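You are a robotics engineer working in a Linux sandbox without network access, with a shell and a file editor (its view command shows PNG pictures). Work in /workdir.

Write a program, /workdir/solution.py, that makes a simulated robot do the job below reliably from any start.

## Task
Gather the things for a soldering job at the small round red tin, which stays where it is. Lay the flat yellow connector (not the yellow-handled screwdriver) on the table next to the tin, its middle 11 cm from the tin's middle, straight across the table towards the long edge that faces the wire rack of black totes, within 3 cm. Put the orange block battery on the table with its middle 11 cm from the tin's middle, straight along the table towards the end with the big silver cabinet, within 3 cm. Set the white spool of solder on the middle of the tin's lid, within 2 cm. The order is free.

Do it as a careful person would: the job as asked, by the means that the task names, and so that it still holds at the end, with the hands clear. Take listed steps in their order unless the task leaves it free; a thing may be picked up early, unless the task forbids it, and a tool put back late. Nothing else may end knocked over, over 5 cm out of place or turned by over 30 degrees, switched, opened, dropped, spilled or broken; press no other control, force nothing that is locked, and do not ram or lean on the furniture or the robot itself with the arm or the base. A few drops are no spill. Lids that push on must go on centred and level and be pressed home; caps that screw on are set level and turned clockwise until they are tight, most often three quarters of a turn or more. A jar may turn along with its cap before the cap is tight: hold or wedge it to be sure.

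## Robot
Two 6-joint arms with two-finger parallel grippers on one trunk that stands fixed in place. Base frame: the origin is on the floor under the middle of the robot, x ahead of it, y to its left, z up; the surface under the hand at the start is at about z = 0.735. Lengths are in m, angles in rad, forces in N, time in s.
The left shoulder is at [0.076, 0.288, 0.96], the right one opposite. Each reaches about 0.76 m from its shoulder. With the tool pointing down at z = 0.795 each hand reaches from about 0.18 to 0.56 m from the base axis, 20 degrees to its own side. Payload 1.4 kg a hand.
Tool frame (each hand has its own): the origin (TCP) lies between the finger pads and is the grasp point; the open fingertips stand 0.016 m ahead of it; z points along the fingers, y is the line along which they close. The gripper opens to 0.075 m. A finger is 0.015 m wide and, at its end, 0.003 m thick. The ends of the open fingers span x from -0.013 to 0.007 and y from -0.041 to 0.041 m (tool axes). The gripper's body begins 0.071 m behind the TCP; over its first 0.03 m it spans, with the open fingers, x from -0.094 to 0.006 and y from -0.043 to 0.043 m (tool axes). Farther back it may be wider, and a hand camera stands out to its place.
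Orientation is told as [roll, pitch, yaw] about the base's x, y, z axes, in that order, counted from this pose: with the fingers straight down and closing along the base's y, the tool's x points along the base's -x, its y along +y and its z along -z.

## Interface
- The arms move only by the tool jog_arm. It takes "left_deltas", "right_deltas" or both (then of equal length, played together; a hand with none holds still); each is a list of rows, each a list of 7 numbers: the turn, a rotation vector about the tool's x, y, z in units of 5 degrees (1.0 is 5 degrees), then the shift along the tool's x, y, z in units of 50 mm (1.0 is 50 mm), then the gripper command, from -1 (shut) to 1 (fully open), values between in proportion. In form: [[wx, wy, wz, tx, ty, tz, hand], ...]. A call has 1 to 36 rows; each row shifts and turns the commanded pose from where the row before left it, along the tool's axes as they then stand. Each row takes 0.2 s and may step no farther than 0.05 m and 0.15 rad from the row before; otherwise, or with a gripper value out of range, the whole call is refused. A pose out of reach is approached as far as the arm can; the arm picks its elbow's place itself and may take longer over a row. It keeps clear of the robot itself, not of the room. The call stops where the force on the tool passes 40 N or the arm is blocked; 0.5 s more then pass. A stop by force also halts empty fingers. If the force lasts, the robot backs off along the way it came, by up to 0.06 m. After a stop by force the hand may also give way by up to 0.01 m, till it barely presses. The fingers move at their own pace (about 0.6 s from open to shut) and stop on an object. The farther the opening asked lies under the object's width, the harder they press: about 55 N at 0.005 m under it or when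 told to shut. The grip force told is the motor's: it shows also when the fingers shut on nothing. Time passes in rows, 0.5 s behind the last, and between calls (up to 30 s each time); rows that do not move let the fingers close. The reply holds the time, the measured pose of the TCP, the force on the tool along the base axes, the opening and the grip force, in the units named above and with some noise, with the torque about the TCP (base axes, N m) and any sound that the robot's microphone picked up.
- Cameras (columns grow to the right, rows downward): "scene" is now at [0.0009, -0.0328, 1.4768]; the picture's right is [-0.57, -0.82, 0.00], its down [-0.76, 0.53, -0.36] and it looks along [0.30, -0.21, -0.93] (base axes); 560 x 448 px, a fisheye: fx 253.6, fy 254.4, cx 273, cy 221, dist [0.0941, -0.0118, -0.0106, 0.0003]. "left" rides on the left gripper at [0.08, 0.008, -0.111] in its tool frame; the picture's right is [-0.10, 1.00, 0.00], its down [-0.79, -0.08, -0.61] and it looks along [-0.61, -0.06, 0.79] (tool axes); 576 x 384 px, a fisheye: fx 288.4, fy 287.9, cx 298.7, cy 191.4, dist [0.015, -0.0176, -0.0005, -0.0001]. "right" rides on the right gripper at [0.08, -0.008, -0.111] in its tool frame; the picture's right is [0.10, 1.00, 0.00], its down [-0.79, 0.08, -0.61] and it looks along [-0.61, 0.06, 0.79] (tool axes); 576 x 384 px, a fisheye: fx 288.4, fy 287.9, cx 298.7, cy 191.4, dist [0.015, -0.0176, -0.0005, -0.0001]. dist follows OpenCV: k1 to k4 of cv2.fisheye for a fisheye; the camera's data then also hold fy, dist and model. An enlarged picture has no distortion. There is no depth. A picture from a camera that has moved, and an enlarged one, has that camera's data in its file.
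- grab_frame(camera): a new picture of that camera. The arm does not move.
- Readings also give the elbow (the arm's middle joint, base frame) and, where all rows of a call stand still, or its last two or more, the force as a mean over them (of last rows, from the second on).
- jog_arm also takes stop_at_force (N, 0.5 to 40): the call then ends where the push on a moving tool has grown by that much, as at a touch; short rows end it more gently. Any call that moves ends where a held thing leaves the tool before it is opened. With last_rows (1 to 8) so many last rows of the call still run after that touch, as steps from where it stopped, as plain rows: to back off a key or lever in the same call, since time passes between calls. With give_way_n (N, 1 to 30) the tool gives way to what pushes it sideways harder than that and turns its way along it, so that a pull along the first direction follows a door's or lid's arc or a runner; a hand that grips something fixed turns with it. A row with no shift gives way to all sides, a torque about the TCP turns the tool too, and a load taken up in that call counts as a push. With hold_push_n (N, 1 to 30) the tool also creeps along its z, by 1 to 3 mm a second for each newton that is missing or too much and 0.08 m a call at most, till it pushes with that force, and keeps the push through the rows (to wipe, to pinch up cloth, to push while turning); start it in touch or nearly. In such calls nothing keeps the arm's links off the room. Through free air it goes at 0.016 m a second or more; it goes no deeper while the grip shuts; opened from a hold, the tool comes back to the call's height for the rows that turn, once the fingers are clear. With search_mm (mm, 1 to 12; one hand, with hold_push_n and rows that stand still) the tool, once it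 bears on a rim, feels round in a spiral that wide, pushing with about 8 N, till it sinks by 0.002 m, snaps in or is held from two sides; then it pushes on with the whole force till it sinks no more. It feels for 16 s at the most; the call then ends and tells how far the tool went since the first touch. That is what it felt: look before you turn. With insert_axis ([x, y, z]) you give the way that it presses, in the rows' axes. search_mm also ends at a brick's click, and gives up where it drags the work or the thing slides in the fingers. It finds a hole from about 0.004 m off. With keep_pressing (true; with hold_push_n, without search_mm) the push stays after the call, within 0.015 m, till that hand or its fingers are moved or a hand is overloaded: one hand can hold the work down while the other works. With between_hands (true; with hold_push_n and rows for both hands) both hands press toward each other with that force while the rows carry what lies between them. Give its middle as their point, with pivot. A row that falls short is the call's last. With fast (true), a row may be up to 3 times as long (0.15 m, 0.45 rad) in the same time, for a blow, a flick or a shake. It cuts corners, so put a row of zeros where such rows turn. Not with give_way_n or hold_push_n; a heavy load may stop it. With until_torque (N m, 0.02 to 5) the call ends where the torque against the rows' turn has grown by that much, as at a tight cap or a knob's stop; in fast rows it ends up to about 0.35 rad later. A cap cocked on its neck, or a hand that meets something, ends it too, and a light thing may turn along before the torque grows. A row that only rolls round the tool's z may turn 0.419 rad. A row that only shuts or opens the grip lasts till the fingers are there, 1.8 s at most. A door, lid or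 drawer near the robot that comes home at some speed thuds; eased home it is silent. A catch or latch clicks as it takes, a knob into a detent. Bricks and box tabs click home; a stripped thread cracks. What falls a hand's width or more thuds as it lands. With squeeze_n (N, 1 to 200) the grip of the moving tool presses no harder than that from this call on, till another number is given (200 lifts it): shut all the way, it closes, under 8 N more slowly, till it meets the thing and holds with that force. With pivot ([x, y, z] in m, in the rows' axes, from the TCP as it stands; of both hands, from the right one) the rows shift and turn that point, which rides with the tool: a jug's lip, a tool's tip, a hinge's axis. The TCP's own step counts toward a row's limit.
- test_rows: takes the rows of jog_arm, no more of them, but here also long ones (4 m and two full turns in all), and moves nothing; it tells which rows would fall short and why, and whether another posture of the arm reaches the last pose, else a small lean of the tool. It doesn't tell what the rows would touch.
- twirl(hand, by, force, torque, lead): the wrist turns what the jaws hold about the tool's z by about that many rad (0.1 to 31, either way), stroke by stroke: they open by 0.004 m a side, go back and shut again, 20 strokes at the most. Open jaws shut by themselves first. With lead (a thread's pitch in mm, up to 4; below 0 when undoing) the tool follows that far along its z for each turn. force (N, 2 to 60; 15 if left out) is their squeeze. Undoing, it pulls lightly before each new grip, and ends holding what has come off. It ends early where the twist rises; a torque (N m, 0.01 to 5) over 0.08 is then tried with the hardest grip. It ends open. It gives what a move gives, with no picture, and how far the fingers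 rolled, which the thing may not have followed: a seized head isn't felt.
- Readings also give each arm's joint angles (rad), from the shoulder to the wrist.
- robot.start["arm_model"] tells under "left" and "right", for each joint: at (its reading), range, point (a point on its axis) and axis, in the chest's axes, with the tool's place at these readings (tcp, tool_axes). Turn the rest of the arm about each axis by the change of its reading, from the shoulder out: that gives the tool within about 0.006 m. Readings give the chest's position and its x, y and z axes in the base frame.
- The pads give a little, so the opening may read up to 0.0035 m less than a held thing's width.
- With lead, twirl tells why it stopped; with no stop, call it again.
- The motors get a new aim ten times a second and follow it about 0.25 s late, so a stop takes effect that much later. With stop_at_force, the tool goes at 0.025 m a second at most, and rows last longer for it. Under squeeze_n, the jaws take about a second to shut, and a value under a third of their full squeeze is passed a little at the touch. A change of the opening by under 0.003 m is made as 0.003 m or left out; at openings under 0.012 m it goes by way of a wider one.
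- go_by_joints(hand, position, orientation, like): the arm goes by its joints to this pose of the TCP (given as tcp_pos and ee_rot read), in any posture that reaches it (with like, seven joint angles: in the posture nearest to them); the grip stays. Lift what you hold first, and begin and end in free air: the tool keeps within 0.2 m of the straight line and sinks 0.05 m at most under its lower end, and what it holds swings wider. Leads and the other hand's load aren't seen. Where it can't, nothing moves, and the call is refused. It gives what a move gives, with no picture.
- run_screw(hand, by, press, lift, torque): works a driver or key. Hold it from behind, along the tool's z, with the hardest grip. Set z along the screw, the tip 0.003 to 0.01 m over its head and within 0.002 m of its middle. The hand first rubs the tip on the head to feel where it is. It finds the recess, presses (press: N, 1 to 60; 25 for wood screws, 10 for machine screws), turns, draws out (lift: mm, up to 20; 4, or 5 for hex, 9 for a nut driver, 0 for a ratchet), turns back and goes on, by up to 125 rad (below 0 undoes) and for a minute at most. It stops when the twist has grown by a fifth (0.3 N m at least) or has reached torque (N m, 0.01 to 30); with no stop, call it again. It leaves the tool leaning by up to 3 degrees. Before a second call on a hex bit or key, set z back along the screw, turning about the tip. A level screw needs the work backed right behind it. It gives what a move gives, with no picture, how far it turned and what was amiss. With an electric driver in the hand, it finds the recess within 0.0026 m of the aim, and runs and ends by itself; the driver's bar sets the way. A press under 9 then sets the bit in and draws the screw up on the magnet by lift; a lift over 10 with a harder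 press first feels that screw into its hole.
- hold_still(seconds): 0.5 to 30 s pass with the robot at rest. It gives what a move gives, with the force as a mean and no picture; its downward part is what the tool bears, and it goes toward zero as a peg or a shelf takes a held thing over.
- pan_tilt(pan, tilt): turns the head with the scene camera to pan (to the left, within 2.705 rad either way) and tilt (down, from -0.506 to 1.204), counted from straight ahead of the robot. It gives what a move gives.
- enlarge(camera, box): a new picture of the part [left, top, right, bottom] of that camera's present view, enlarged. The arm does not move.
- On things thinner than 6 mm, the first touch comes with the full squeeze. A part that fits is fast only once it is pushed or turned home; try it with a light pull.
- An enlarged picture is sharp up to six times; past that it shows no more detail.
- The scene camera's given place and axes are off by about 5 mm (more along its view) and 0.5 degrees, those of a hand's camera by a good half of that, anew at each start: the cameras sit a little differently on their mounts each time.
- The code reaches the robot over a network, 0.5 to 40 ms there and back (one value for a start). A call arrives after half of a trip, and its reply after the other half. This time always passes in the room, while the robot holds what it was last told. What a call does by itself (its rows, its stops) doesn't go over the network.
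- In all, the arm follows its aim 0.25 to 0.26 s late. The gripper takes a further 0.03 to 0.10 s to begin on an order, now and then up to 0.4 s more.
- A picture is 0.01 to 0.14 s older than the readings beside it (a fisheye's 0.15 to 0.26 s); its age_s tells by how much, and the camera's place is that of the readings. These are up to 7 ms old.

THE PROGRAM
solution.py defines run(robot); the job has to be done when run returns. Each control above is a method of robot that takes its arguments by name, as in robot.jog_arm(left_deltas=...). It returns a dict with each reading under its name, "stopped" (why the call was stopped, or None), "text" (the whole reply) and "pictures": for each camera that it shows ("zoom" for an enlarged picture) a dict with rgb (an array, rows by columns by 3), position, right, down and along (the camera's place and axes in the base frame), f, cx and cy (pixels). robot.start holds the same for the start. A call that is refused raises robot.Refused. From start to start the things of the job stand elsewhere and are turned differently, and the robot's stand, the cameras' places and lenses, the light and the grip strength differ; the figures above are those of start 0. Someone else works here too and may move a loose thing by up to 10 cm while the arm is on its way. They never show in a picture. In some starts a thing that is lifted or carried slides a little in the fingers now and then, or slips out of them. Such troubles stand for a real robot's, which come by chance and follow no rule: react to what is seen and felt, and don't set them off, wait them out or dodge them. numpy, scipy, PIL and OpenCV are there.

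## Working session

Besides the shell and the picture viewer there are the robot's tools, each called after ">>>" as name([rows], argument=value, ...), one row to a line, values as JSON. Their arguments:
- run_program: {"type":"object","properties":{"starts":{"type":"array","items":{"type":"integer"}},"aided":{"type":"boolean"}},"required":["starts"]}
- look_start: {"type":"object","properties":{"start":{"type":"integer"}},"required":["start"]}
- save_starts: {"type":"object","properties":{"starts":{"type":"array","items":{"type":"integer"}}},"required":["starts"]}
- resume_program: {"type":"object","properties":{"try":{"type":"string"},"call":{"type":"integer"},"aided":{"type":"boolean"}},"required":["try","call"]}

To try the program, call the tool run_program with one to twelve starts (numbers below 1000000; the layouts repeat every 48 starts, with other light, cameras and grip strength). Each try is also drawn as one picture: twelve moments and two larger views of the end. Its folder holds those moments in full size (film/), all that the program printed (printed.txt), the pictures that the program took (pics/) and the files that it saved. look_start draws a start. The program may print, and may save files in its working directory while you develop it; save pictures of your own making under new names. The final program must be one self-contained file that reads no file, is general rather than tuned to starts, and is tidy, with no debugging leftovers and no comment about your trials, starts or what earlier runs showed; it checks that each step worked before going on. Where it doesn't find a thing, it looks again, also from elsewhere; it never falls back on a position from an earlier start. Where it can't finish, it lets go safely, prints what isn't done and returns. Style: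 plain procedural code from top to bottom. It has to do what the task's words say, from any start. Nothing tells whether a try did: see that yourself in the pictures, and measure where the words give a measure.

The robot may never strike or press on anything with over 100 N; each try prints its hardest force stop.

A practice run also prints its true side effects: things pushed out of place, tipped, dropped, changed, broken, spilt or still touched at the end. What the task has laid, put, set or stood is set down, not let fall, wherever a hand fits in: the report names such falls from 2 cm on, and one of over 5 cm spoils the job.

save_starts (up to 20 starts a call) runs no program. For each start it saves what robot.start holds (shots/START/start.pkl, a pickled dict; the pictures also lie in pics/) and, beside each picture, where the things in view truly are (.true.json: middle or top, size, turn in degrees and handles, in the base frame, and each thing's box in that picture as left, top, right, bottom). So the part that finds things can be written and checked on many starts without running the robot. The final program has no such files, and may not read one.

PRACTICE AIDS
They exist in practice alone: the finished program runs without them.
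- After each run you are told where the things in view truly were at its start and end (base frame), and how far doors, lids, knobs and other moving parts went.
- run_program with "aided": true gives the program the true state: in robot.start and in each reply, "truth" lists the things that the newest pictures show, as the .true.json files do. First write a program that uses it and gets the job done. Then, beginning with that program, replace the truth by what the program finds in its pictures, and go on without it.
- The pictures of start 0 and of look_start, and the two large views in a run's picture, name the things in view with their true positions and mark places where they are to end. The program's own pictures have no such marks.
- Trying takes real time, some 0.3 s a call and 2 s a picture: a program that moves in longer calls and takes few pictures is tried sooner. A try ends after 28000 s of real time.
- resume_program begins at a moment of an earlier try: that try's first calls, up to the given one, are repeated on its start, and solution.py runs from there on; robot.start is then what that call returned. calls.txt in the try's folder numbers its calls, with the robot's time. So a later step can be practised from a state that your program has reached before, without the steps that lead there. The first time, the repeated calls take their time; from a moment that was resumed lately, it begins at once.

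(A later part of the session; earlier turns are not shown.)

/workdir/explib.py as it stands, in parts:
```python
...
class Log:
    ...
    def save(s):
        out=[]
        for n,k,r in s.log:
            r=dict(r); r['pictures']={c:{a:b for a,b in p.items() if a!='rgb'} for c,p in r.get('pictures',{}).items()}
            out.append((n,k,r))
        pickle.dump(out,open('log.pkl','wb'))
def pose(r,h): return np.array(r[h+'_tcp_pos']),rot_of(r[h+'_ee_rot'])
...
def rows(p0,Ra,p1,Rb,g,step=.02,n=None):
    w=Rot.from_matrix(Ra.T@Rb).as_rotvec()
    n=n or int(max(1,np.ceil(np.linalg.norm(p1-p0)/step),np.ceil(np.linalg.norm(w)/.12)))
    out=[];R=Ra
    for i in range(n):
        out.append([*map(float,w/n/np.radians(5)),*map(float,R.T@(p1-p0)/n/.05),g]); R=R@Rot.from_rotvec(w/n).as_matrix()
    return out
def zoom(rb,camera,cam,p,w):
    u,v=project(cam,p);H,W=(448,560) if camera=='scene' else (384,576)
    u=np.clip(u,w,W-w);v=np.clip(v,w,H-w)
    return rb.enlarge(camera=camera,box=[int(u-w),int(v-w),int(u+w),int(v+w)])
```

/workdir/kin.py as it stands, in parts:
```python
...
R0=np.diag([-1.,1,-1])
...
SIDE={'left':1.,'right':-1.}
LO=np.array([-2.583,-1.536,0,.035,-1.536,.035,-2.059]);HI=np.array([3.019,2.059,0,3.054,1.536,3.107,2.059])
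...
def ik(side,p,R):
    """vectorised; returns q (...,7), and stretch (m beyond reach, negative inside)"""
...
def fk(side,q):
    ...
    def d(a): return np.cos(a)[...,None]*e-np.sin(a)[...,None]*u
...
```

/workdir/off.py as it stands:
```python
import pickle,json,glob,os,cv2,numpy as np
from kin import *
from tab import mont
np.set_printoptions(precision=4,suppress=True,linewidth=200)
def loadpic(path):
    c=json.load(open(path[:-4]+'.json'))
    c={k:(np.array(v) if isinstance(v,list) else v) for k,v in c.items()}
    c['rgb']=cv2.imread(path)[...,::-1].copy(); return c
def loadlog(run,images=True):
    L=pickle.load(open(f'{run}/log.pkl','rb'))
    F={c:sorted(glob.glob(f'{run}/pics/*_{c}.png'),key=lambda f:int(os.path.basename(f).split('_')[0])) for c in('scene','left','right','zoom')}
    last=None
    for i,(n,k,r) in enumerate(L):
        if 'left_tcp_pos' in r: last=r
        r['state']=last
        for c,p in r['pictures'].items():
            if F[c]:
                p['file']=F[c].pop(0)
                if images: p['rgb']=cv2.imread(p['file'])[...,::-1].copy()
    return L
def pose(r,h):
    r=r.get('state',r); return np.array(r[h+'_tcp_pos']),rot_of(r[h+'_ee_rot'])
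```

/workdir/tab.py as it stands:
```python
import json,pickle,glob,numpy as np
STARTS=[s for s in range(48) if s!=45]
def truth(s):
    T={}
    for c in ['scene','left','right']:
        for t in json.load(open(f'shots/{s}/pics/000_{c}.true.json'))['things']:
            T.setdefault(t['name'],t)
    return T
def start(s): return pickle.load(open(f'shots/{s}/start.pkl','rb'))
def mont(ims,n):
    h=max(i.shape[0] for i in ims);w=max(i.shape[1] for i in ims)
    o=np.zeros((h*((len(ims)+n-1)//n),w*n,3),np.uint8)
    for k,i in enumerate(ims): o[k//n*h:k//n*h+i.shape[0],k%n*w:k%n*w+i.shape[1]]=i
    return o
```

View /workdir/pics/m3.png

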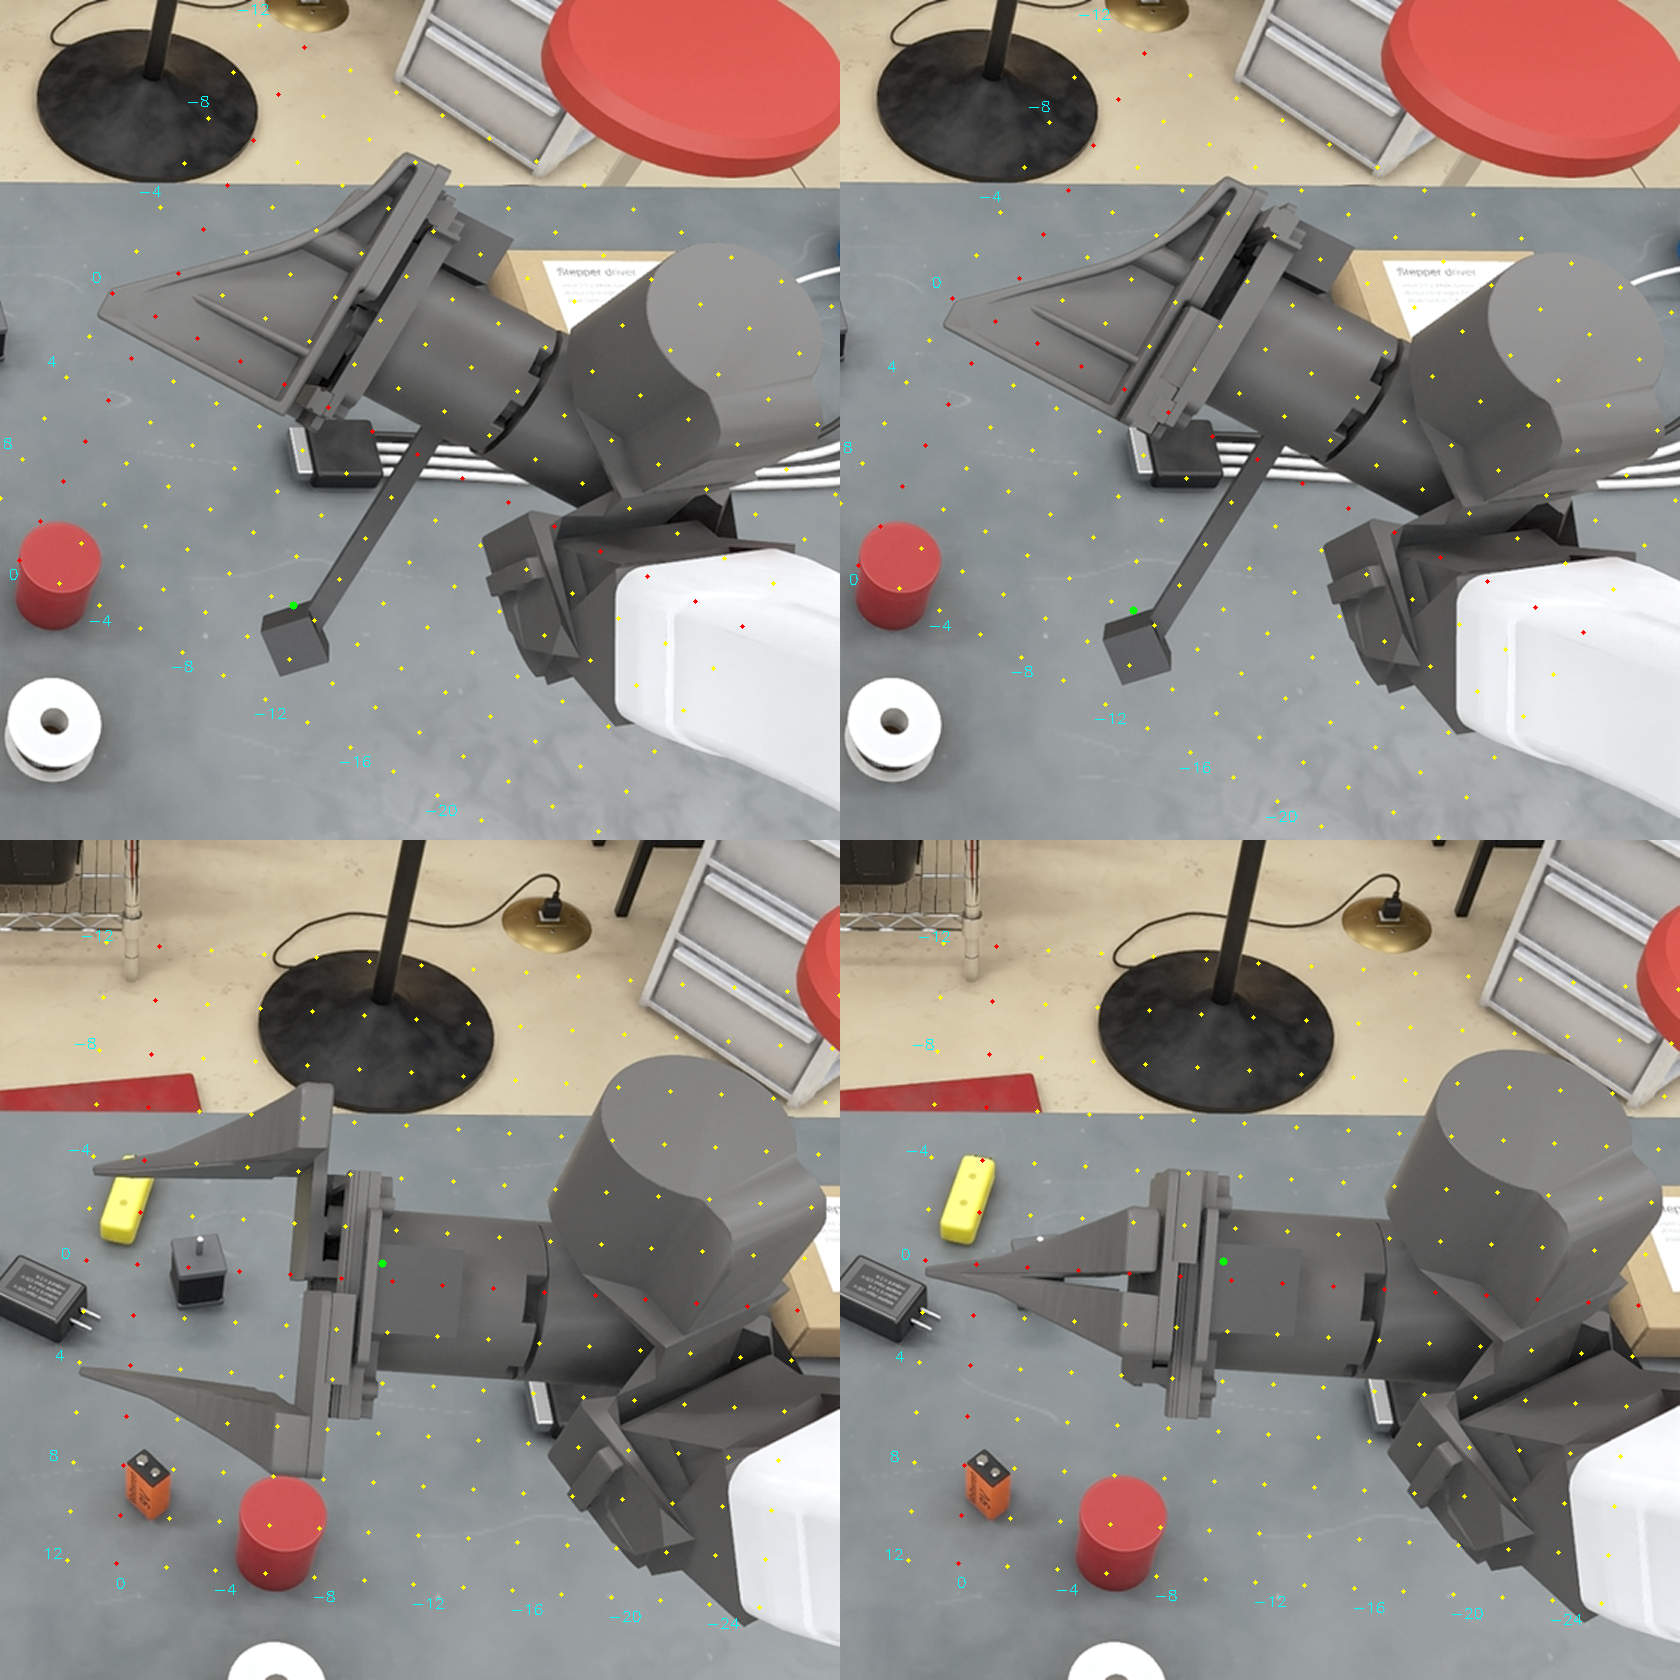

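```bash
cd /workdir; cat > farplan.py <<'E'
from tab import *; from kin import *
import sys
np.set_printoptions(precision=3,suppress=True,linewidth=200)
def hand_pts(side,w):
    s=SIDE[side]; P=[]
    al=np.array([-.61,-.06*s,.79]);dn=np.array([-.79,-.08*s,-.61]);rt=np.cross(dn,al)
    c=np.array([.08,.008*s,-.111])-.015*al
    P+=[c+.012*(i*al+j*dn+k*rt) for i in(-1,1) for j in(-1,1) for k in(-1,0,1)]
    P+=[np.array([x,y,-.116]) for x in(.02,.04,.06) for y in(-.005,.01)]
    P+=[np.array([x,y,-.072]) for x in(.006,-.04,-.094) for y in(-.043,-.02,0,.02,.043)]
    F=[np.array([x,sg*(w/2+t),z]) for sg in(1,-1) for x,t,z in[(.005,.003,.016),(-.005,.003,.016),(.005,.008,-.005),(.005,.015,-.03),(.005,.025,-.06),(.005,.03,-.07)]]
    return np.array(P),np.array(F)
def boxdist(P,c,size,yaw):
    R=Rot.from_euler('z',yaw).as_matrix(); d=np.abs((P-c)@R)-np.array(size)/2
    return np.linalg.norm(np.maximum(d,0),axis=-1)+np.minimum(d.max(-1),0)
def run(s,rho,dyaw,depth):
    T=truth(s); tb=T['work table']; a=np.radians(tb['yaw']+90); Rt=Rot.from_euler('z',a).as_matrix()
    tin=np.array([*tb['top'][:2],0])+Rt@[-.18,.1,0]
    obs=[(tin+Rt@[.196,.152,.749],[.078,.042,.028],a+np.radians(60)),(tin+Rt@[.22,.045,.764],[.035,.035,.058],a+np.radians(-80)),(tin+Rt@[.248,.21,.738],[.034,.014,.007],a+np.radians(-80))]
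    con=T['thermocouple connector']; c=np.array(con['centre']); ya=np.radians(con['yaw']+90); ax=np.array([np.cos(ya),np.sin(ya),0])
    H,A,Ro=np.meshgrid(np.radians(np.arange(-dyaw,dyaw+1,5)),np.radians(np.arange(20,66,1.5)),np.radians(np.arange(-rho,rho+1,5)),indexing='ij')
    R=Rot.from_euler('ZXY',np.c_[ya+H.ravel(),Ro.ravel(),-A.ravel()]).as_matrix()@R0
    best=(-1,)
    for side in SIDE:
      P,F=hand_pts(side,.045)
      for h in(.008,.011,.014):
        tip=c+ax*(-.0415+depth); tip[2]=.735+h
        p=tip-R@[0,0,.016]
        q,st=ik(side,p,R); ok=(st<-.002)&((q>=LO-1e-9)&(q<=HI+1e-9)).all(-1)
        W=p[:,None]+np.einsum('nij,kj->nki',R,P); WF=p[:,None]+np.einsum('nij,kj->nki',R,F)
        ok&=WF[...,2].min(1)>.735+.001
        cl=np.min([W[...,2].min(1)-.735]+[boxdist(np.concatenate([W,WF],1),*o).min(1) for o in obs],0)
        cl[~ok]=-1; i=cl.argmax()
        if cl[i]>best[0]: best=(cl[i],side[0],np.degrees([H.ravel()[i],A.ravel()[i],Ro.ravel()[i]]).round(),h)
    return best
for s in STARTS:
    T=truth(s)
    if 'thermocouple connector' not in T: continue
    c=np.array(T['thermocouple connector']['centre']); d=min(np.hypot(c[0]-.06,c[1]-y) for y in(.3,-.3))
    if d<.65: continue
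    o=f'{s:2d} {d:.3f}'
    for cfg in [(0,10,.02),(0,10,.012),(15,20,.02),(25,25,.02),(25,25,.012)]:
        b=run(s,*cfg); o+=f' | {b[0]*1000:5.0f} '+(f'{b[1]} {b[2][0]:3.0f} {b[2][1]:3.0f} {b[2][2]:3.0f}' if len(b)>1 else ' '*13)
    print(o)
E
python3 farplan.py
```

```text
 0 0.717 |    17 l -10  52   0 |    20 l -10  50   0 |    21 l -20  50   5 |    24 l -25  48  15 |    25 l -25  48   5
 1 0.732 |     2 l -10  53   0 |     9 l -10  53   0 |    14 l  20  52 -15 |    16 l  25  50 -20 |    21 l  25  47 -20
 2 0.671 |    33 l  10  36   0 |    26 l  10  36   0 |    33 l  20  42  15 |    33 l  20  44  20 |    28 l  20  42  20
 3 0.702 |    14 l -10  52   0 |    18 l -10  47   0 |    23 l  20  41 -15 |    27 l  25  41 -15 |    26 l  25  36 -20
 4 0.710 |     3 r  10  53   0 |     0 r  10  52   0 |     8 r  20  50   0 |    10 r  25  46  15 |    12 r  25  42  20
 6 0.697 |    10 r  10  48   0 |    12 r  10  47   0 |    16 r  15  41  15 |    16 r  15  41  15 |    16 r  10  36  20
10 0.714 |     6 l  -5  52   0 |     8 l   0  50   0 |    10 r  15  47  15 |    13 r  15  44  20 |    12 r   5  42  20
12 0.719 |     4 l  10  53   0 |     3 l  10  50   0 |    11 l  20  47 -15 |    11 l  20  44 -20 |    10 r  20  46  20
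13 0.667 |    29 l -10  36   0 |    38 l -10  34   0 |    37 l -20  38 -15 |    44 l  25  24 -25 |    46 l -25  36 -10
14 0.709 |    -2 l  10  50   0 |    -4 l  10  47   0 |     4 l  20  53   0 |     8 r  25  47  20 |     8 r  25  46  20
15 0.712 |    29 l  -5  47   0 |    34 l -10  46   0 |    31 l -10  46  15 |    31 l -10  46  15 |    34 l -10  44  10
17 0.726 |    13 l -10  53   0 |    19 l -10  50   0 |    17 l   0  50 -15 |    20 l -20  50  20 |    25 l -25  48  10
18 0.722 |    -2 l -10  56   0 |     4 l -10  53   0 |    15 l  20  52  -5 |    23 l  25  47 -20 |    25 l  25  47 -15
20 0.710 |    30 l -10  47   0 |    30 l  -5  46   0 |    30 l   0  46 -10 |    30 l   0  46 -10 |    30 l  -5  46   5
21 0.734 |     9 l -10  54   0 |    16 l -10  52   0 |    17 l -20  52  15 |    20 l -25  50  20 |    28 l -20  47  20
27 0.697 |    29 l -10  47   0 |    31 l -10  44   0 |    35 l -20  44   5 |    35 l -20  44   5 |    34 l -15  42  -5
28 0.702 |     1 r  10  50   0 |    -2 r  10  48   0 |    11 r  20  46   5 |    13 r  25  42  20 |    15 r  25  41  20
29 0.730 |     2 l   5  54   0 |     4 l  10  53   0 |    12 l   5  50 -15 |    15 l   5  50 -20 |    17 l  20  46 -20
32 0.712 |    30 l -10  47   0 |    30 l -10  46   0 |    30 l -10  47   0 |    30 l -10  47   0 |    31 l -15  46  -5
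35 0.732 |    11 l  -5  53   0 |    18 l -10  52   0 |    17 l -20  52  15 |    24 l -25  48  20 |    27 l -20  47  20
42 0.701 |    38 l  -5  44   0 |    37 l   0  42   0 |    38 l  -5  44   0 |    38 l  -5  44   0 |    38 l   0  42  -5
43 0.667 |    32 l -10  36   0 |    27 l -10  35   0 |    34 l -15  36   0 |    34 l -15  36   0 |    31 l -10  34   5
46 0.699 |     8 l -10  44   0 |     9 l   5  42   0 |    21 l  20  41 -15 |    28 l  25  38 -20 |    24 l  25  35 -20
47 0.728 |    -2 l -10  58   0 |     5 l -10  53   0 |    13 l -20  53   5 |    22 l -25  48  20 |    22 l -25  48  15
```

```bash
cd /workdir; python3 - <<'E'
from off import *
L=loadlog('runs/006_start0')
ims=[r['pictures']['zoom']['rgb'] for n,k,r in L[14:] if n=='enlarge']+[r['pictures']['right']['rgb'] for n,k,r in L[14:] if n=='grab_frame'][3:5]
print([i.shape for i in ims])
cv2.imwrite('pics/m4.png',mont(ims,3)[...,::-1])
E
```

```text
[(576, 576, 3), (576, 576, 3), (576, 576, 3), (576, 576, 3), (576, 576, 3), (576, 576, 3), (576, 576, 3), (384, 576, 3), (384, 576, 3)]
```

View /workdir/pics/m4.png

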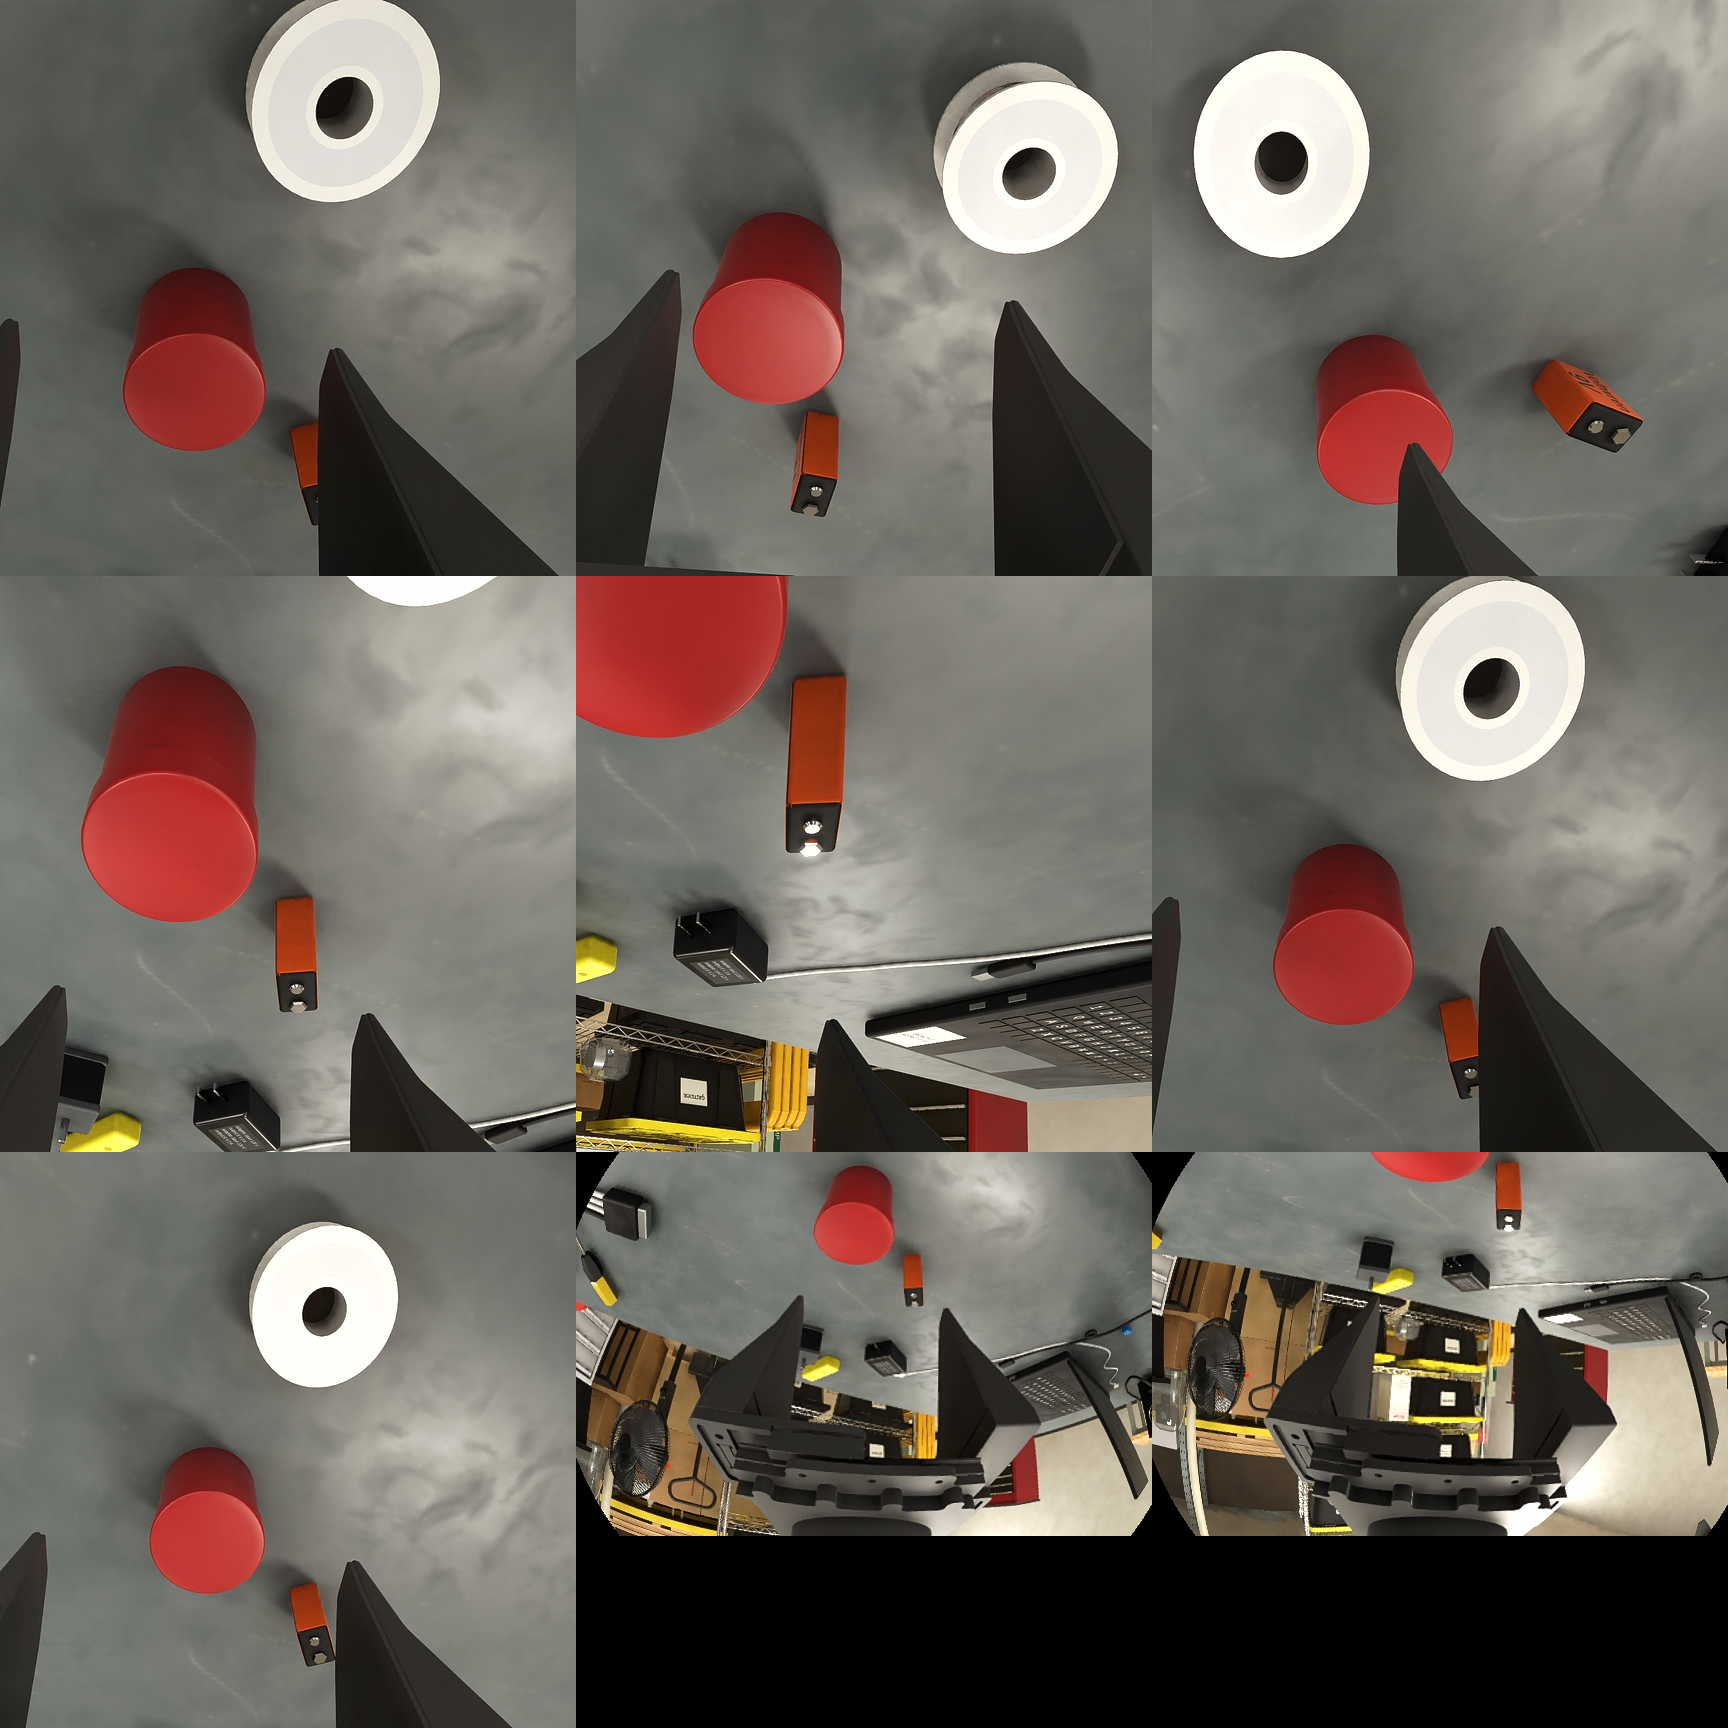

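```bash
cd /workdir; cat >> explib.py <<'E'
def follow(p0,Ra,poses,g):
    out=[]
    for p,R in poses:
        out+=rows(p0,Ra,p,R,g,step=.04); p0,Ra=p,R
    return out
def park(rb):
    Q={}
    for h in SIDE:
        p,R=pose(rb.last,h); p1=p.copy(); p1[2]=1.12
        R1=R@Rot.from_rotvec([0,-.0,0]).as_matrix()
        q0=np.array(rb.last[h+'_joint angles'])
        hd=-SIDE[h]*q0[0]; R1=Rot.from_rotvec(-.6*np.array([-np.sin(hd),np.cos(hd),0])).as_matrix()@R
        q1,st=ik(h,p1,R1)
        q2=np.array([0,-.6,0,1.95,.0,np.pi/2,0])
        print(h,q1,st)
        poses=[(p1,R1)]+[fk(h,q1+(q2-q1)*t)[:2] for t in np.linspace(0,1,12)[1:]]
        rs=follow(p,R,poses,1)
        for i in range(0,len(rs),36):
            r=rb.jog_arm(**{h+'_deltas':rs[i:i+36]}); print(r['stopped'],r[h+'_joint angles'],r[h+'_tcp_pos'])
E
cat kin.py explib.py > solution.py; cat >> solution.py <<'E'
def run(robot):
    rb=Log(robot)
    try: main(rb)
    finally: rb.save()
def main(rb):
    park(rb)
    r=rb.pan_tilt(pan=0.0,tilt=.95)
    r=rb.grab_frame(camera='scene')
    T={t['name']:t for t in r['truth']}
    con=np.array(T['thermocouple connector']['centre']); tin=np.array(T['flux tin']['centre'])
    mid=(con+tin)/2; az=np.arctan2(mid[1],mid[0]+.046)
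    for d in (-.7,0,.7):
        rb.pan_tilt(pan=float(az+d),tilt=.8)
        cam=rb.grab_frame(camera='scene')['pictures']['scene']
        zoom(rb,'scene',cam,.7*con+.3*tin,50)
        zoom(rb,'scene',cam,tin,100)
    for pan in (-2.4,2.4):
        rb.pan_tilt(pan=pan,tilt=.5); rb.grab_frame(camera='scene')
E
```

```text
(no output)
```

>>> run_program(starts=[21,30,36,14], aided=true)

```text
start 21: the program crashed; ended at 10 s after 4 calls; force stops 0; side effects: none; picture: runs/007_start21/film.png
truly, at the start (base frame, m): thermocouple connector middle [0.763, 0.088, 0.746], turned -104.0 degrees; work table top [0.59, -0.15, 0.735], turned -90.0 degrees; block battery middle [0.468, 0.024, 0.759], turned -160.0 degrees; solder spool middle [0.355, -0.245, 0.75], turned -107.0 degrees; flux tin lid middle [0.41, -0.05, 0.788], turned -90.0 degrees; flux tin middle [0.41, -0.05, 0.763], turned -90.0 degrees; rubber grommet middle [0.379, 0.325, 0.738], turned -90.0 degrees; data plug middle [0.526, 0.285, 0.739], turned -90.0 degrees; power adapter middle [0.606, 0.102, 0.749], turned 60.0 degrees; splice connector middle [0.325, 0.37, 0.74], turned -70.0 degrees; usb cable middle [0.461, 0.375, 0.737]; stepper motor middle [0.63, -0.005, 0.764], turned -80.0 degrees; usb plug middle [0.658, 0.16, 0.738], turned -80.0 degrees; motor connector middle [0.525, -0.264, 0.745], turned -90.0 degrees; laptop lid middle [0.408, 0.517, 0.871], turned to 107.0 degrees (shut 0.0, open 135.0); blower rotor middle [0.225, 0.492, 1.144], turned to 0.0 degrees (shut 0.0, open 360.0)
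truly, at the end (base frame, m): thermocouple connector middle [0.763, 0.088, 0.746], turned -104.0 degrees; work table top [0.59, -0.15, 0.735], turned -90.0 degrees; block battery middle [0.468, 0.024, 0.759], turned -160.0 degrees; solder spool middle [0.355, -0.245, 0.75], turned -107.0 degrees; flux tin lid middle [0.41, -0.05, 0.788], turned -90.0 degrees
truly, parts that move: laptop lid turns from 0 (shut) to 135 (open) degrees: 107 at the start, 107 to 107 on the way, 107 at the end; blower rotor turns from 0 (shut) to 360 (open) degrees: 0 at the start, 0 to 0 on the way, 0 at the end
left [0.4322 0.0092 0.     1.3223 1.2054 1.5659 0.429 ] -0.07369127160790634
None [-0.007, -0.593, 0.0, 1.946, 0.003, 1.562, 0.007] [0.4028, 0.3004, 1.2983]
right [ 0.4223 -0.3351 -0.      1.5969  1.2804  1.5652  0.4233] -0.114234720186285
None [0.005, -0.599, 0.0, 1.948, 0.005, 1.576, 0.007] [0.4015, -0.2988, 1.2986]
Traceback (most recent call last):
  File "solution.py", line 109, in run
    try: main(rb)
         ~~~~^^^^
  File "solution.py", line 116, in main
    con=np.array(T['thermocouple connector']['centre']); tin=np.array(T['flux tin']['centre'])
                                                                      ~^^^^^^^^^^^^
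KeyError: 'flux tin'

start 30: the program crashed; ended at 13 s after 4 calls; force stops 0; side effects: none; picture: runs/007_start30/film.png
truly, at the start (base frame, m): thermocouple connector middle [0.56, 0.573, 0.746], turned -59.0 degrees; work table top [0.559, 0.346, 0.735], turned -45.0 degrees; block battery middle [0.185, 0.393, 0.759], turned 28.0 degrees; solder spool middle [0.294, 0.13, 0.75], turned 123.0 degrees; flux tin lid middle [0.361, 0.29, 0.788], turned -45.0 degrees; data plug middle [0.206, 0.609, 0.739], turned -45.0 degrees; usb cable middle [0.096, 0.626, 0.737]; laptop lid middle [-0.042, 0.689, 0.871], turned to 107.0 degrees (shut 0.0, open 135.0); laptop middle [0.074, 0.793, 0.744], turned -48.0 degrees; usb plug middle [0.387, 0.614, 0.738], turned -35.0 degrees; power adapter middle [0.391, 0.536, 0.749], turned 105.0 degrees; flux tin middle [0.361, 0.29, 0.763], turned -45.0 degrees; blower rotor middle [-0.153, 0.542, 1.144], turned to 0.0 degrees (shut 0.0, open 360.0); stepper motor middle [0.484, 0.477, 0.764], turned -35.0 degrees; usb plug middle [-0.126, 0.785, 0.738], turned 125.0 degrees; motor connector middle [0.593, 0.22, 0.745], turned -45.0 degrees
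truly, at the end (base frame, m): thermocouple connector middle [0.56, 0.573, 0.746], turned -59.0 degrees; work table top [0.559, 0.346, 0.735], turned -45.0 degrees; block battery middle [0.185, 0.393, 0.759], turned 28.0 degrees; solder spool middle [0.294, 0.13, 0.75], turned 123.0 degrees; flux tin lid middle [0.361, 0.29, 0.788], turned -45.0 degrees
truly, parts that move: laptop lid turns from 0 (shut) to 135 (open) degrees: 107 at the start, 107 to 107 on the way, 107 at the end; blower rotor turns from 0 (shut) to 360 (open) degrees: 0 at the start, 0 to 0 on the way, 0 at the end
left [-1.0873 -0.0776 -0.      1.4548  1.1591  1.5757 -1.0822] -0.0922619740030653
None [-0.007, -0.604, 0.0, 1.948, 0.01, 1.564, -0.01] [0.3995, 0.3017, 1.2991]
right [0.9375 0.1522 0.     1.2013 1.1807 1.5743 0.9344] -0.058443860238510725
None [0.003, -0.595, 0.0, 1.941, 0.019, 1.569, 0.007] [0.4015, -0.2981, 1.2978]
Traceback (most recent call last):
  File "solution.py", line 109, in run
    try: main(rb)
         ~~~~^^^^
  File "solution.py", line 116, in main
    con=np.array(T['thermocouple connector']['centre']); tin=np.array(T['flux tin']['centre'])
                                                                      ~^^^^^^^^^^^^
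KeyError: 'flux tin'

start 36: the program crashed; ended at 10 s after 4 calls; force stops 0; side effects: none; picture: runs/007_start36/film.png
truly, at the start (base frame, m): thermocouple connector middle [0.312, -0.072, 0.746], turned 76.0 degrees; work table top [0.46, 0.1, 0.735], turned 90.0 degrees; block battery middle [0.593, -0.176, 0.759], turned 103.0 degrees; solder spool middle [0.727, 0.005, 0.75], turned -162.0 degrees; flux tin lid middle [0.64, 0.0, 0.788], turned 90.0 degrees; usb plug middle [0.392, -0.211, 0.738], turned 100.0 degrees; power adapter middle [0.445, -0.152, 0.749], turned -120.0 degrees; screwdriver middle [0.411, 0.302, 0.747], turned 20.0 degrees; stepper motor middle [0.42, -0.045, 0.764], turned 100.0 degrees; motor connector middle [0.525, 0.214, 0.745], turned 90.0 degrees; data plug middle [0.524, -0.335, 0.739], turned 90.0 degrees; flux tin middle [0.64, 0.0, 0.763], turned 90.0 degrees; carton lid middle [0.426, 0.452, 0.77], turned to -0.0 degrees (shut 0.0, open 150.0); small carton middle [0.412, 0.452, 0.753], turned 90.0 degrees; usb cable middle [0.59, -0.425, 0.737]; rubber grommet middle [0.671, -0.375, 0.738], turned 90.0 degrees
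truly, at the end (base frame, m): thermocouple connector middle [0.312, -0.072, 0.746], turned 76.0 degrees; work table top [0.46, 0.1, 0.735], turned 90.0 degrees; block battery middle [0.593, -0.176, 0.759], turned 103.0 degrees; solder spool middle [0.727, 0.005, 0.75], turned -162.0 degrees; flux tin lid middle [0.64, 0.0, 0.788], turned 90.0 degrees
truly, parts that move: carton lid turns from 0 (shut) to 150 (open) degrees: -0 at the start, -0 to -0 on the way, -0 at the end
left [0.431  0.013  0.     1.3182 1.2048 1.5755 0.431 ] -0.07315016563713989
None [0.0, -0.595, 0.0, 1.943, 0.007, 1.569, 0.007] [0.4017, 0.2993, 1.2998]
right [ 0.2573 -0.0905 -0.      1.4067  1.2292  1.5658  0.2572] -0.08529864484542327
None [0.009, -0.592, 0.0, 1.936, 0.01, 1.578, 0.005] [0.402, -0.2981, 1.3013]
Traceback (most recent call last):
  File "solution.py", line 109, in run
    try: main(rb)
         ~~~~^^^^
  File "solution.py", line 116, in main
    con=np.array(T['thermocouple connector']['centre']); tin=np.array(T['flux tin']['centre'])
                                                                      ~^^^^^^^^^^^^
KeyError: 'flux tin'

start 14: the program crashed; ended at 10 s after 4 calls; force stops 0; side effects: none; picture: runs/007_start14/film.png
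truly, at the start (base frame, m): thermocouple connector middle [0.707, 0.011, 0.746], turned -104.0 degrees; work table top [0.59, -0.15, 0.735], turned -90.0 degrees; block battery middle [0.363, 0.144, 0.759], turned 168.0 degrees; solder spool middle [0.297, -0.246, 0.75], turned -11.0 degrees; flux tin lid middle [0.41, -0.05, 0.788], turned -90.0 degrees; flux tin middle [0.41, -0.05, 0.763], turned -90.0 degrees; motor connector middle [0.525, -0.264, 0.745], turned -90.0 degrees; rubber grommet middle [0.379, 0.325, 0.738], turned -90.0 degrees; power adapter middle [0.606, 0.102, 0.749], turned 60.0 degrees; data plug middle [0.526, 0.285, 0.739], turned -90.0 degrees; splice connector middle [0.325, 0.37, 0.74], turned -70.0 degrees; stepper motor middle [0.63, -0.005, 0.764], turned -80.0 degrees; usb cable middle [0.461, 0.375, 0.737]; usb plug middle [0.658, 0.16, 0.738], turned -80.0 degrees; screwdriver middle [0.639, -0.353, 0.747], turned -160.0 degrees; carton lid middle [0.624, -0.502, 0.77], turned to -0.0 degrees (shut 0.0, open 150.0)
truly, at the end (base frame, m): thermocouple connector middle [0.707, 0.011, 0.746], turned -104.0 degrees; work table top [0.59, -0.15, 0.735], turned -90.0 degrees; block battery middle [0.363, 0.144, 0.759], turned 168.0 degrees; solder spool middle [0.297, -0.246, 0.75], turned -11.0 degrees; flux tin lid middle [0.41, -0.05, 0.788], turned -90.0 degrees
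truly, parts that move: carton lid turns from 0 (shut) to 150 (open) degrees: -0 at the start, -0 to -0 on the way, -0 at the end; blower rotor turns from 0 (shut) to 360 (open) degrees: 0 at the start, 0 to 0 on the way, 0 at the end
left [ 0.6297 -0.0207 -0.      1.3629  1.1958  1.5622  0.6248] -0.07918319272157354
None [0.002, -0.597, 0.0, 1.943, 0.012, 1.573, 0.003] [0.4015, 0.2994, 1.299]
right [ 0.2822 -0.1899 -0.      1.4931  1.2364  1.5636  0.2853] -0.09797439157667487
None [0.002, -0.597, 0.0, 1.943, 0.009, 1.573, 0.003] [0.4011, -0.2993, 1.3001]
Traceback (most recent call last):
  File "solution.py", line 109, in run
    try: main(rb)
         ~~~~^^^^
  File "solution.py", line 116, in main
    con=np.array(T['thermocouple connector']['centre']); tin=np.array(T['flux tin']['centre'])
                                                                      ~^^^^^^^^^^^^
KeyError: 'flux tin'
```

```bash
cd /workdir; sed -i "s/T\['flux tin'\]\['centre'\]/T['flux tin lid']['centre']/" solution.py; sed -i "s/; print(r\['stopped'\],r\[h+'_joint angles'\],r\[h+'_tcp_pos'\])//; /print(h,q1,st)/d" solution.py
```

```text
(no output)
```

>>> run_program(starts=[21,30,36,14], aided=true)

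```text
start 21: the program ran to its end; ended at 22 s after 20 calls; force stops 0; side effects: none; picture: runs/008_start21/film.png
truly, at the start (base frame, m): thermocouple connector middle [0.763, 0.088, 0.746], turned -104.0 degrees; work table top [0.59, -0.15, 0.735], turned -90.0 degrees; block battery middle [0.468, 0.024, 0.759], turned -160.0 degrees; solder spool middle [0.355, -0.245, 0.75], turned -107.0 degrees; flux tin lid middle [0.41, -0.05, 0.788], turned -90.0 degrees; flux tin middle [0.41, -0.05, 0.763], turned -90.0 degrees; rubber grommet middle [0.379, 0.325, 0.738], turned -90.0 degrees; data plug middle [0.526, 0.285, 0.739], turned -90.0 degrees; power adapter middle [0.606, 0.102, 0.749], turned 60.0 degrees; splice connector middle [0.325, 0.37, 0.74], turned -70.0 degrees; usb cable middle [0.461, 0.375, 0.737]; stepper motor middle [0.63, -0.005, 0.764], turned -80.0 degrees; usb plug middle [0.658, 0.16, 0.738], turned -80.0 degrees; motor connector middle [0.525, -0.264, 0.745], turned -90.0 degrees; laptop lid middle [0.408, 0.517, 0.871], turned to 107.0 degrees (shut 0.0, open 135.0); blower rotor middle [0.225, 0.492, 1.144], turned to 0.0 degrees (shut 0.0, open 360.0)
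truly, at the end (base frame, m): thermocouple connector middle [0.763, 0.088, 0.746], turned -104.0 degrees; work table top [0.59, -0.15, 0.735], turned -90.0 degrees; block battery middle [0.468, 0.024, 0.759], turned -160.0 degrees; solder spool middle [0.355, -0.245, 0.75], turned -107.0 degrees; flux tin lid middle [0.41, -0.05, 0.788], turned -90.0 degrees
truly, parts that move: laptop lid turns from 0 (shut) to 135 (open) degrees: 107 at the start, 107 to 107 on the way, 107 at the end; blower rotor turns from 0 (shut) to 360 (open) degrees: 0 at the start, 0 to 0 on the way, 0 at the end

start 30: the program ran to its end; ended at 25 s after 20 calls; force stops 0; side effects: none; picture: runs/008_start30/film.png
truly, at the start (base frame, m): thermocouple connector middle [0.56, 0.573, 0.746], turned -59.0 degrees; work table top [0.559, 0.346, 0.735], turned -45.0 degrees; block battery middle [0.185, 0.393, 0.759], turned 28.0 degrees; solder spool middle [0.294, 0.13, 0.75], turned 123.0 degrees; flux tin lid middle [0.361, 0.29, 0.788], turned -45.0 degrees; data plug middle [0.206, 0.609, 0.739], turned -45.0 degrees; usb cable middle [0.096, 0.626, 0.737]; laptop lid middle [-0.042, 0.689, 0.871], turned to 107.0 degrees (shut 0.0, open 135.0); laptop middle [0.074, 0.793, 0.744], turned -48.0 degrees; usb plug middle [0.387, 0.614, 0.738], turned -35.0 degrees; power adapter middle [0.391, 0.536, 0.749], turned 105.0 degrees; flux tin middle [0.361, 0.29, 0.763], turned -45.0 degrees; blower rotor middle [-0.153, 0.542, 1.144], turned to 0.0 degrees (shut 0.0, open 360.0); stepper motor middle [0.484, 0.477, 0.764], turned -35.0 degrees; usb plug middle [-0.126, 0.785, 0.738], turned 125.0 degrees; motor connector middle [0.593, 0.22, 0.745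], turned -45.0 degrees
truly, at the end (base frame, m): thermocouple connector middle [0.56, 0.573, 0.746], turned -59.0 degrees; work table top [0.559, 0.346, 0.735], turned -45.0 degrees; block battery middle [0.185, 0.393, 0.759], turned 28.0 degrees; solder spool middle [0.294, 0.13, 0.75], turned 123.0 degrees; flux tin lid middle [0.361, 0.29, 0.788], turned -45.0 degrees
truly, parts that move: laptop lid turns from 0 (shut) to 135 (open) degrees: 107 at the start, 107 to 107 on the way, 107 at the end; blower rotor turns from 0 (shut) to 360 (open) degrees: 0 at the start, 0 to 0 on the way, 0 at the end

start 36: the program ran to its end; ended at 22 s after 20 calls; force stops 0; side effects: none; picture: runs/008_start36/film.png
truly, at the start (base frame, m): thermocouple connector middle [0.312, -0.072, 0.746], turned 76.0 degrees; work table top [0.46, 0.1, 0.735], turned 90.0 degrees; block battery middle [0.593, -0.176, 0.759], turned 103.0 degrees; solder spool middle [0.727, 0.005, 0.75], turned -162.0 degrees; flux tin lid middle [0.64, 0.0, 0.788], turned 90.0 degrees; usb plug middle [0.392, -0.211, 0.738], turned 100.0 degrees; power adapter middle [0.445, -0.152, 0.749], turned -120.0 degrees; screwdriver middle [0.411, 0.302, 0.747], turned 20.0 degrees; stepper motor middle [0.42, -0.045, 0.764], turned 100.0 degrees; motor connector middle [0.525, 0.214, 0.745], turned 90.0 degrees; data plug middle [0.524, -0.335, 0.739], turned 90.0 degrees; flux tin middle [0.64, 0.0, 0.763], turned 90.0 degrees; carton lid middle [0.426, 0.452, 0.77], turned to -0.0 degrees (shut 0.0, open 150.0); small carton middle [0.412, 0.452, 0.753], turned 90.0 degrees; usb cable middle [0.59, -0.425, 0.737]; rubber grommet middle [0.671, -0.375, 0.738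], turned 90.0 degrees
truly, at the end (base frame, m): thermocouple connector middle [0.312, -0.072, 0.746], turned 76.0 degrees; work table top [0.46, 0.1, 0.735], turned 90.0 degrees; block battery middle [0.593, -0.176, 0.759], turned 103.0 degrees; solder spool middle [0.727, 0.005, 0.75], turned -162.0 degrees; flux tin lid middle [0.64, 0.0, 0.788], turned 90.0 degrees
truly, parts that move: carton lid turns from 0 (shut) to 150 (open) degrees: -0 at the start, -0 to -0 on the way, -0 at the end

start 14: the program ran to its end; ended at 22 s after 20 calls; force stops 0; side effects: none; picture: runs/008_start14/film.png
truly, at the start (base frame, m): thermocouple connector middle [0.707, 0.011, 0.746], turned -104.0 degrees; work table top [0.59, -0.15, 0.735], turned -90.0 degrees; block battery middle [0.363, 0.144, 0.759], turned 168.0 degrees; solder spool middle [0.297, -0.246, 0.75], turned -11.0 degrees; flux tin lid middle [0.41, -0.05, 0.788], turned -90.0 degrees; flux tin middle [0.41, -0.05, 0.763], turned -90.0 degrees; motor connector middle [0.525, -0.264, 0.745], turned -90.0 degrees; rubber grommet middle [0.379, 0.325, 0.738], turned -90.0 degrees; power adapter middle [0.606, 0.102, 0.749], turned 60.0 degrees; data plug middle [0.526, 0.285, 0.739], turned -90.0 degrees; splice connector middle [0.325, 0.37, 0.74], turned -70.0 degrees; stepper motor middle [0.63, -0.005, 0.764], turned -80.0 degrees; usb cable middle [0.461, 0.375, 0.737]; usb plug middle [0.658, 0.16, 0.738], turned -80.0 degrees; screwdriver middle [0.639, -0.353, 0.747], turned -160.0 degrees; carton lid middle [0.624, -0.502, 0.77], turned to -0.0 degrees (shut 0.0, open 150.0)
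truly, at the end (base frame, m): thermocouple connector middle [0.707, 0.011, 0.746], turned -104.0 degrees; work table top [0.59, -0.15, 0.735], turned -90.0 degrees; block battery middle [0.363, 0.144, 0.759], turned 168.0 degrees; solder spool middle [0.297, -0.246, 0.75], turned -11.0 degrees; flux tin lid middle [0.41, -0.05, 0.788], turned -90.0 degrees; blower rotor middle [0.225, 0.492, 1.144], turned to 0.0 degrees (shut 0.0, open 360.0)
truly, parts that move: carton lid turns from 0 (shut) to 150 (open) degrees: -0 at the start, -0 to -0 on the way, -0 at the end; blower rotor turns from 0 (shut) to 360 (open) degrees: 0 at the start, 0 to 0 on the way, 0 at the end
```

```bash
cd /workdir; python3 - <<'E'
from off import *
ims=[]
for s in [30,36,21]:
    L=loadlog(f'runs/008_start{s}')
    P=[r['pictures']['scene'] for n,k,r in L if n=='grab_frame']
    print([p['position'] for p in P])
    ims+=[P[0]['rgb'],P[1]['rgb'],P[4]['rgb']]
cv2.imwrite('pics/m5.png',mont(ims,3)[...,::-1])
L=loadlog(f'runs/008_start21')
Z=[r['pictures']['zoom']['rgb'] for n,k,r in L if n=='enlarge']
cv2.imwrite('pics/m6.png',mont(Z[::2]+Z[1::2],3)[...,::-1])
E
```

```text
[array([0.0287, 0.    , 1.4935]), array([0.0371, 0.0004, 1.5054]), array([0.0174, 0.0538, 1.5054]), array([-0.0323,  0.082 ,  1.5054]), array([-0.1153, -0.0636,  1.5322]), array([-0.1154,  0.0636,  1.5322])]
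[array([ 0.0288, -0.    ,  1.4935]), array([ 0.0137, -0.0579,  1.5054]), array([ 0.037 , -0.0056,  1.5054]), array([0.0211, 0.0492, 1.5054]), array([-0.1154, -0.0636,  1.5323]), array([-0.1153,  0.0637,  1.5324])]
[array([0.0288, 0.0001, 1.4935]), array([ 0.0191, -0.0516,  1.5052]), array([0.0371, 0.0024, 1.5052]), array([0.0161, 0.0552, 1.5052]), array([-0.1154, -0.0635,  1.532 ]), array([-0.1153,  0.0636,  1.532 ])]
```

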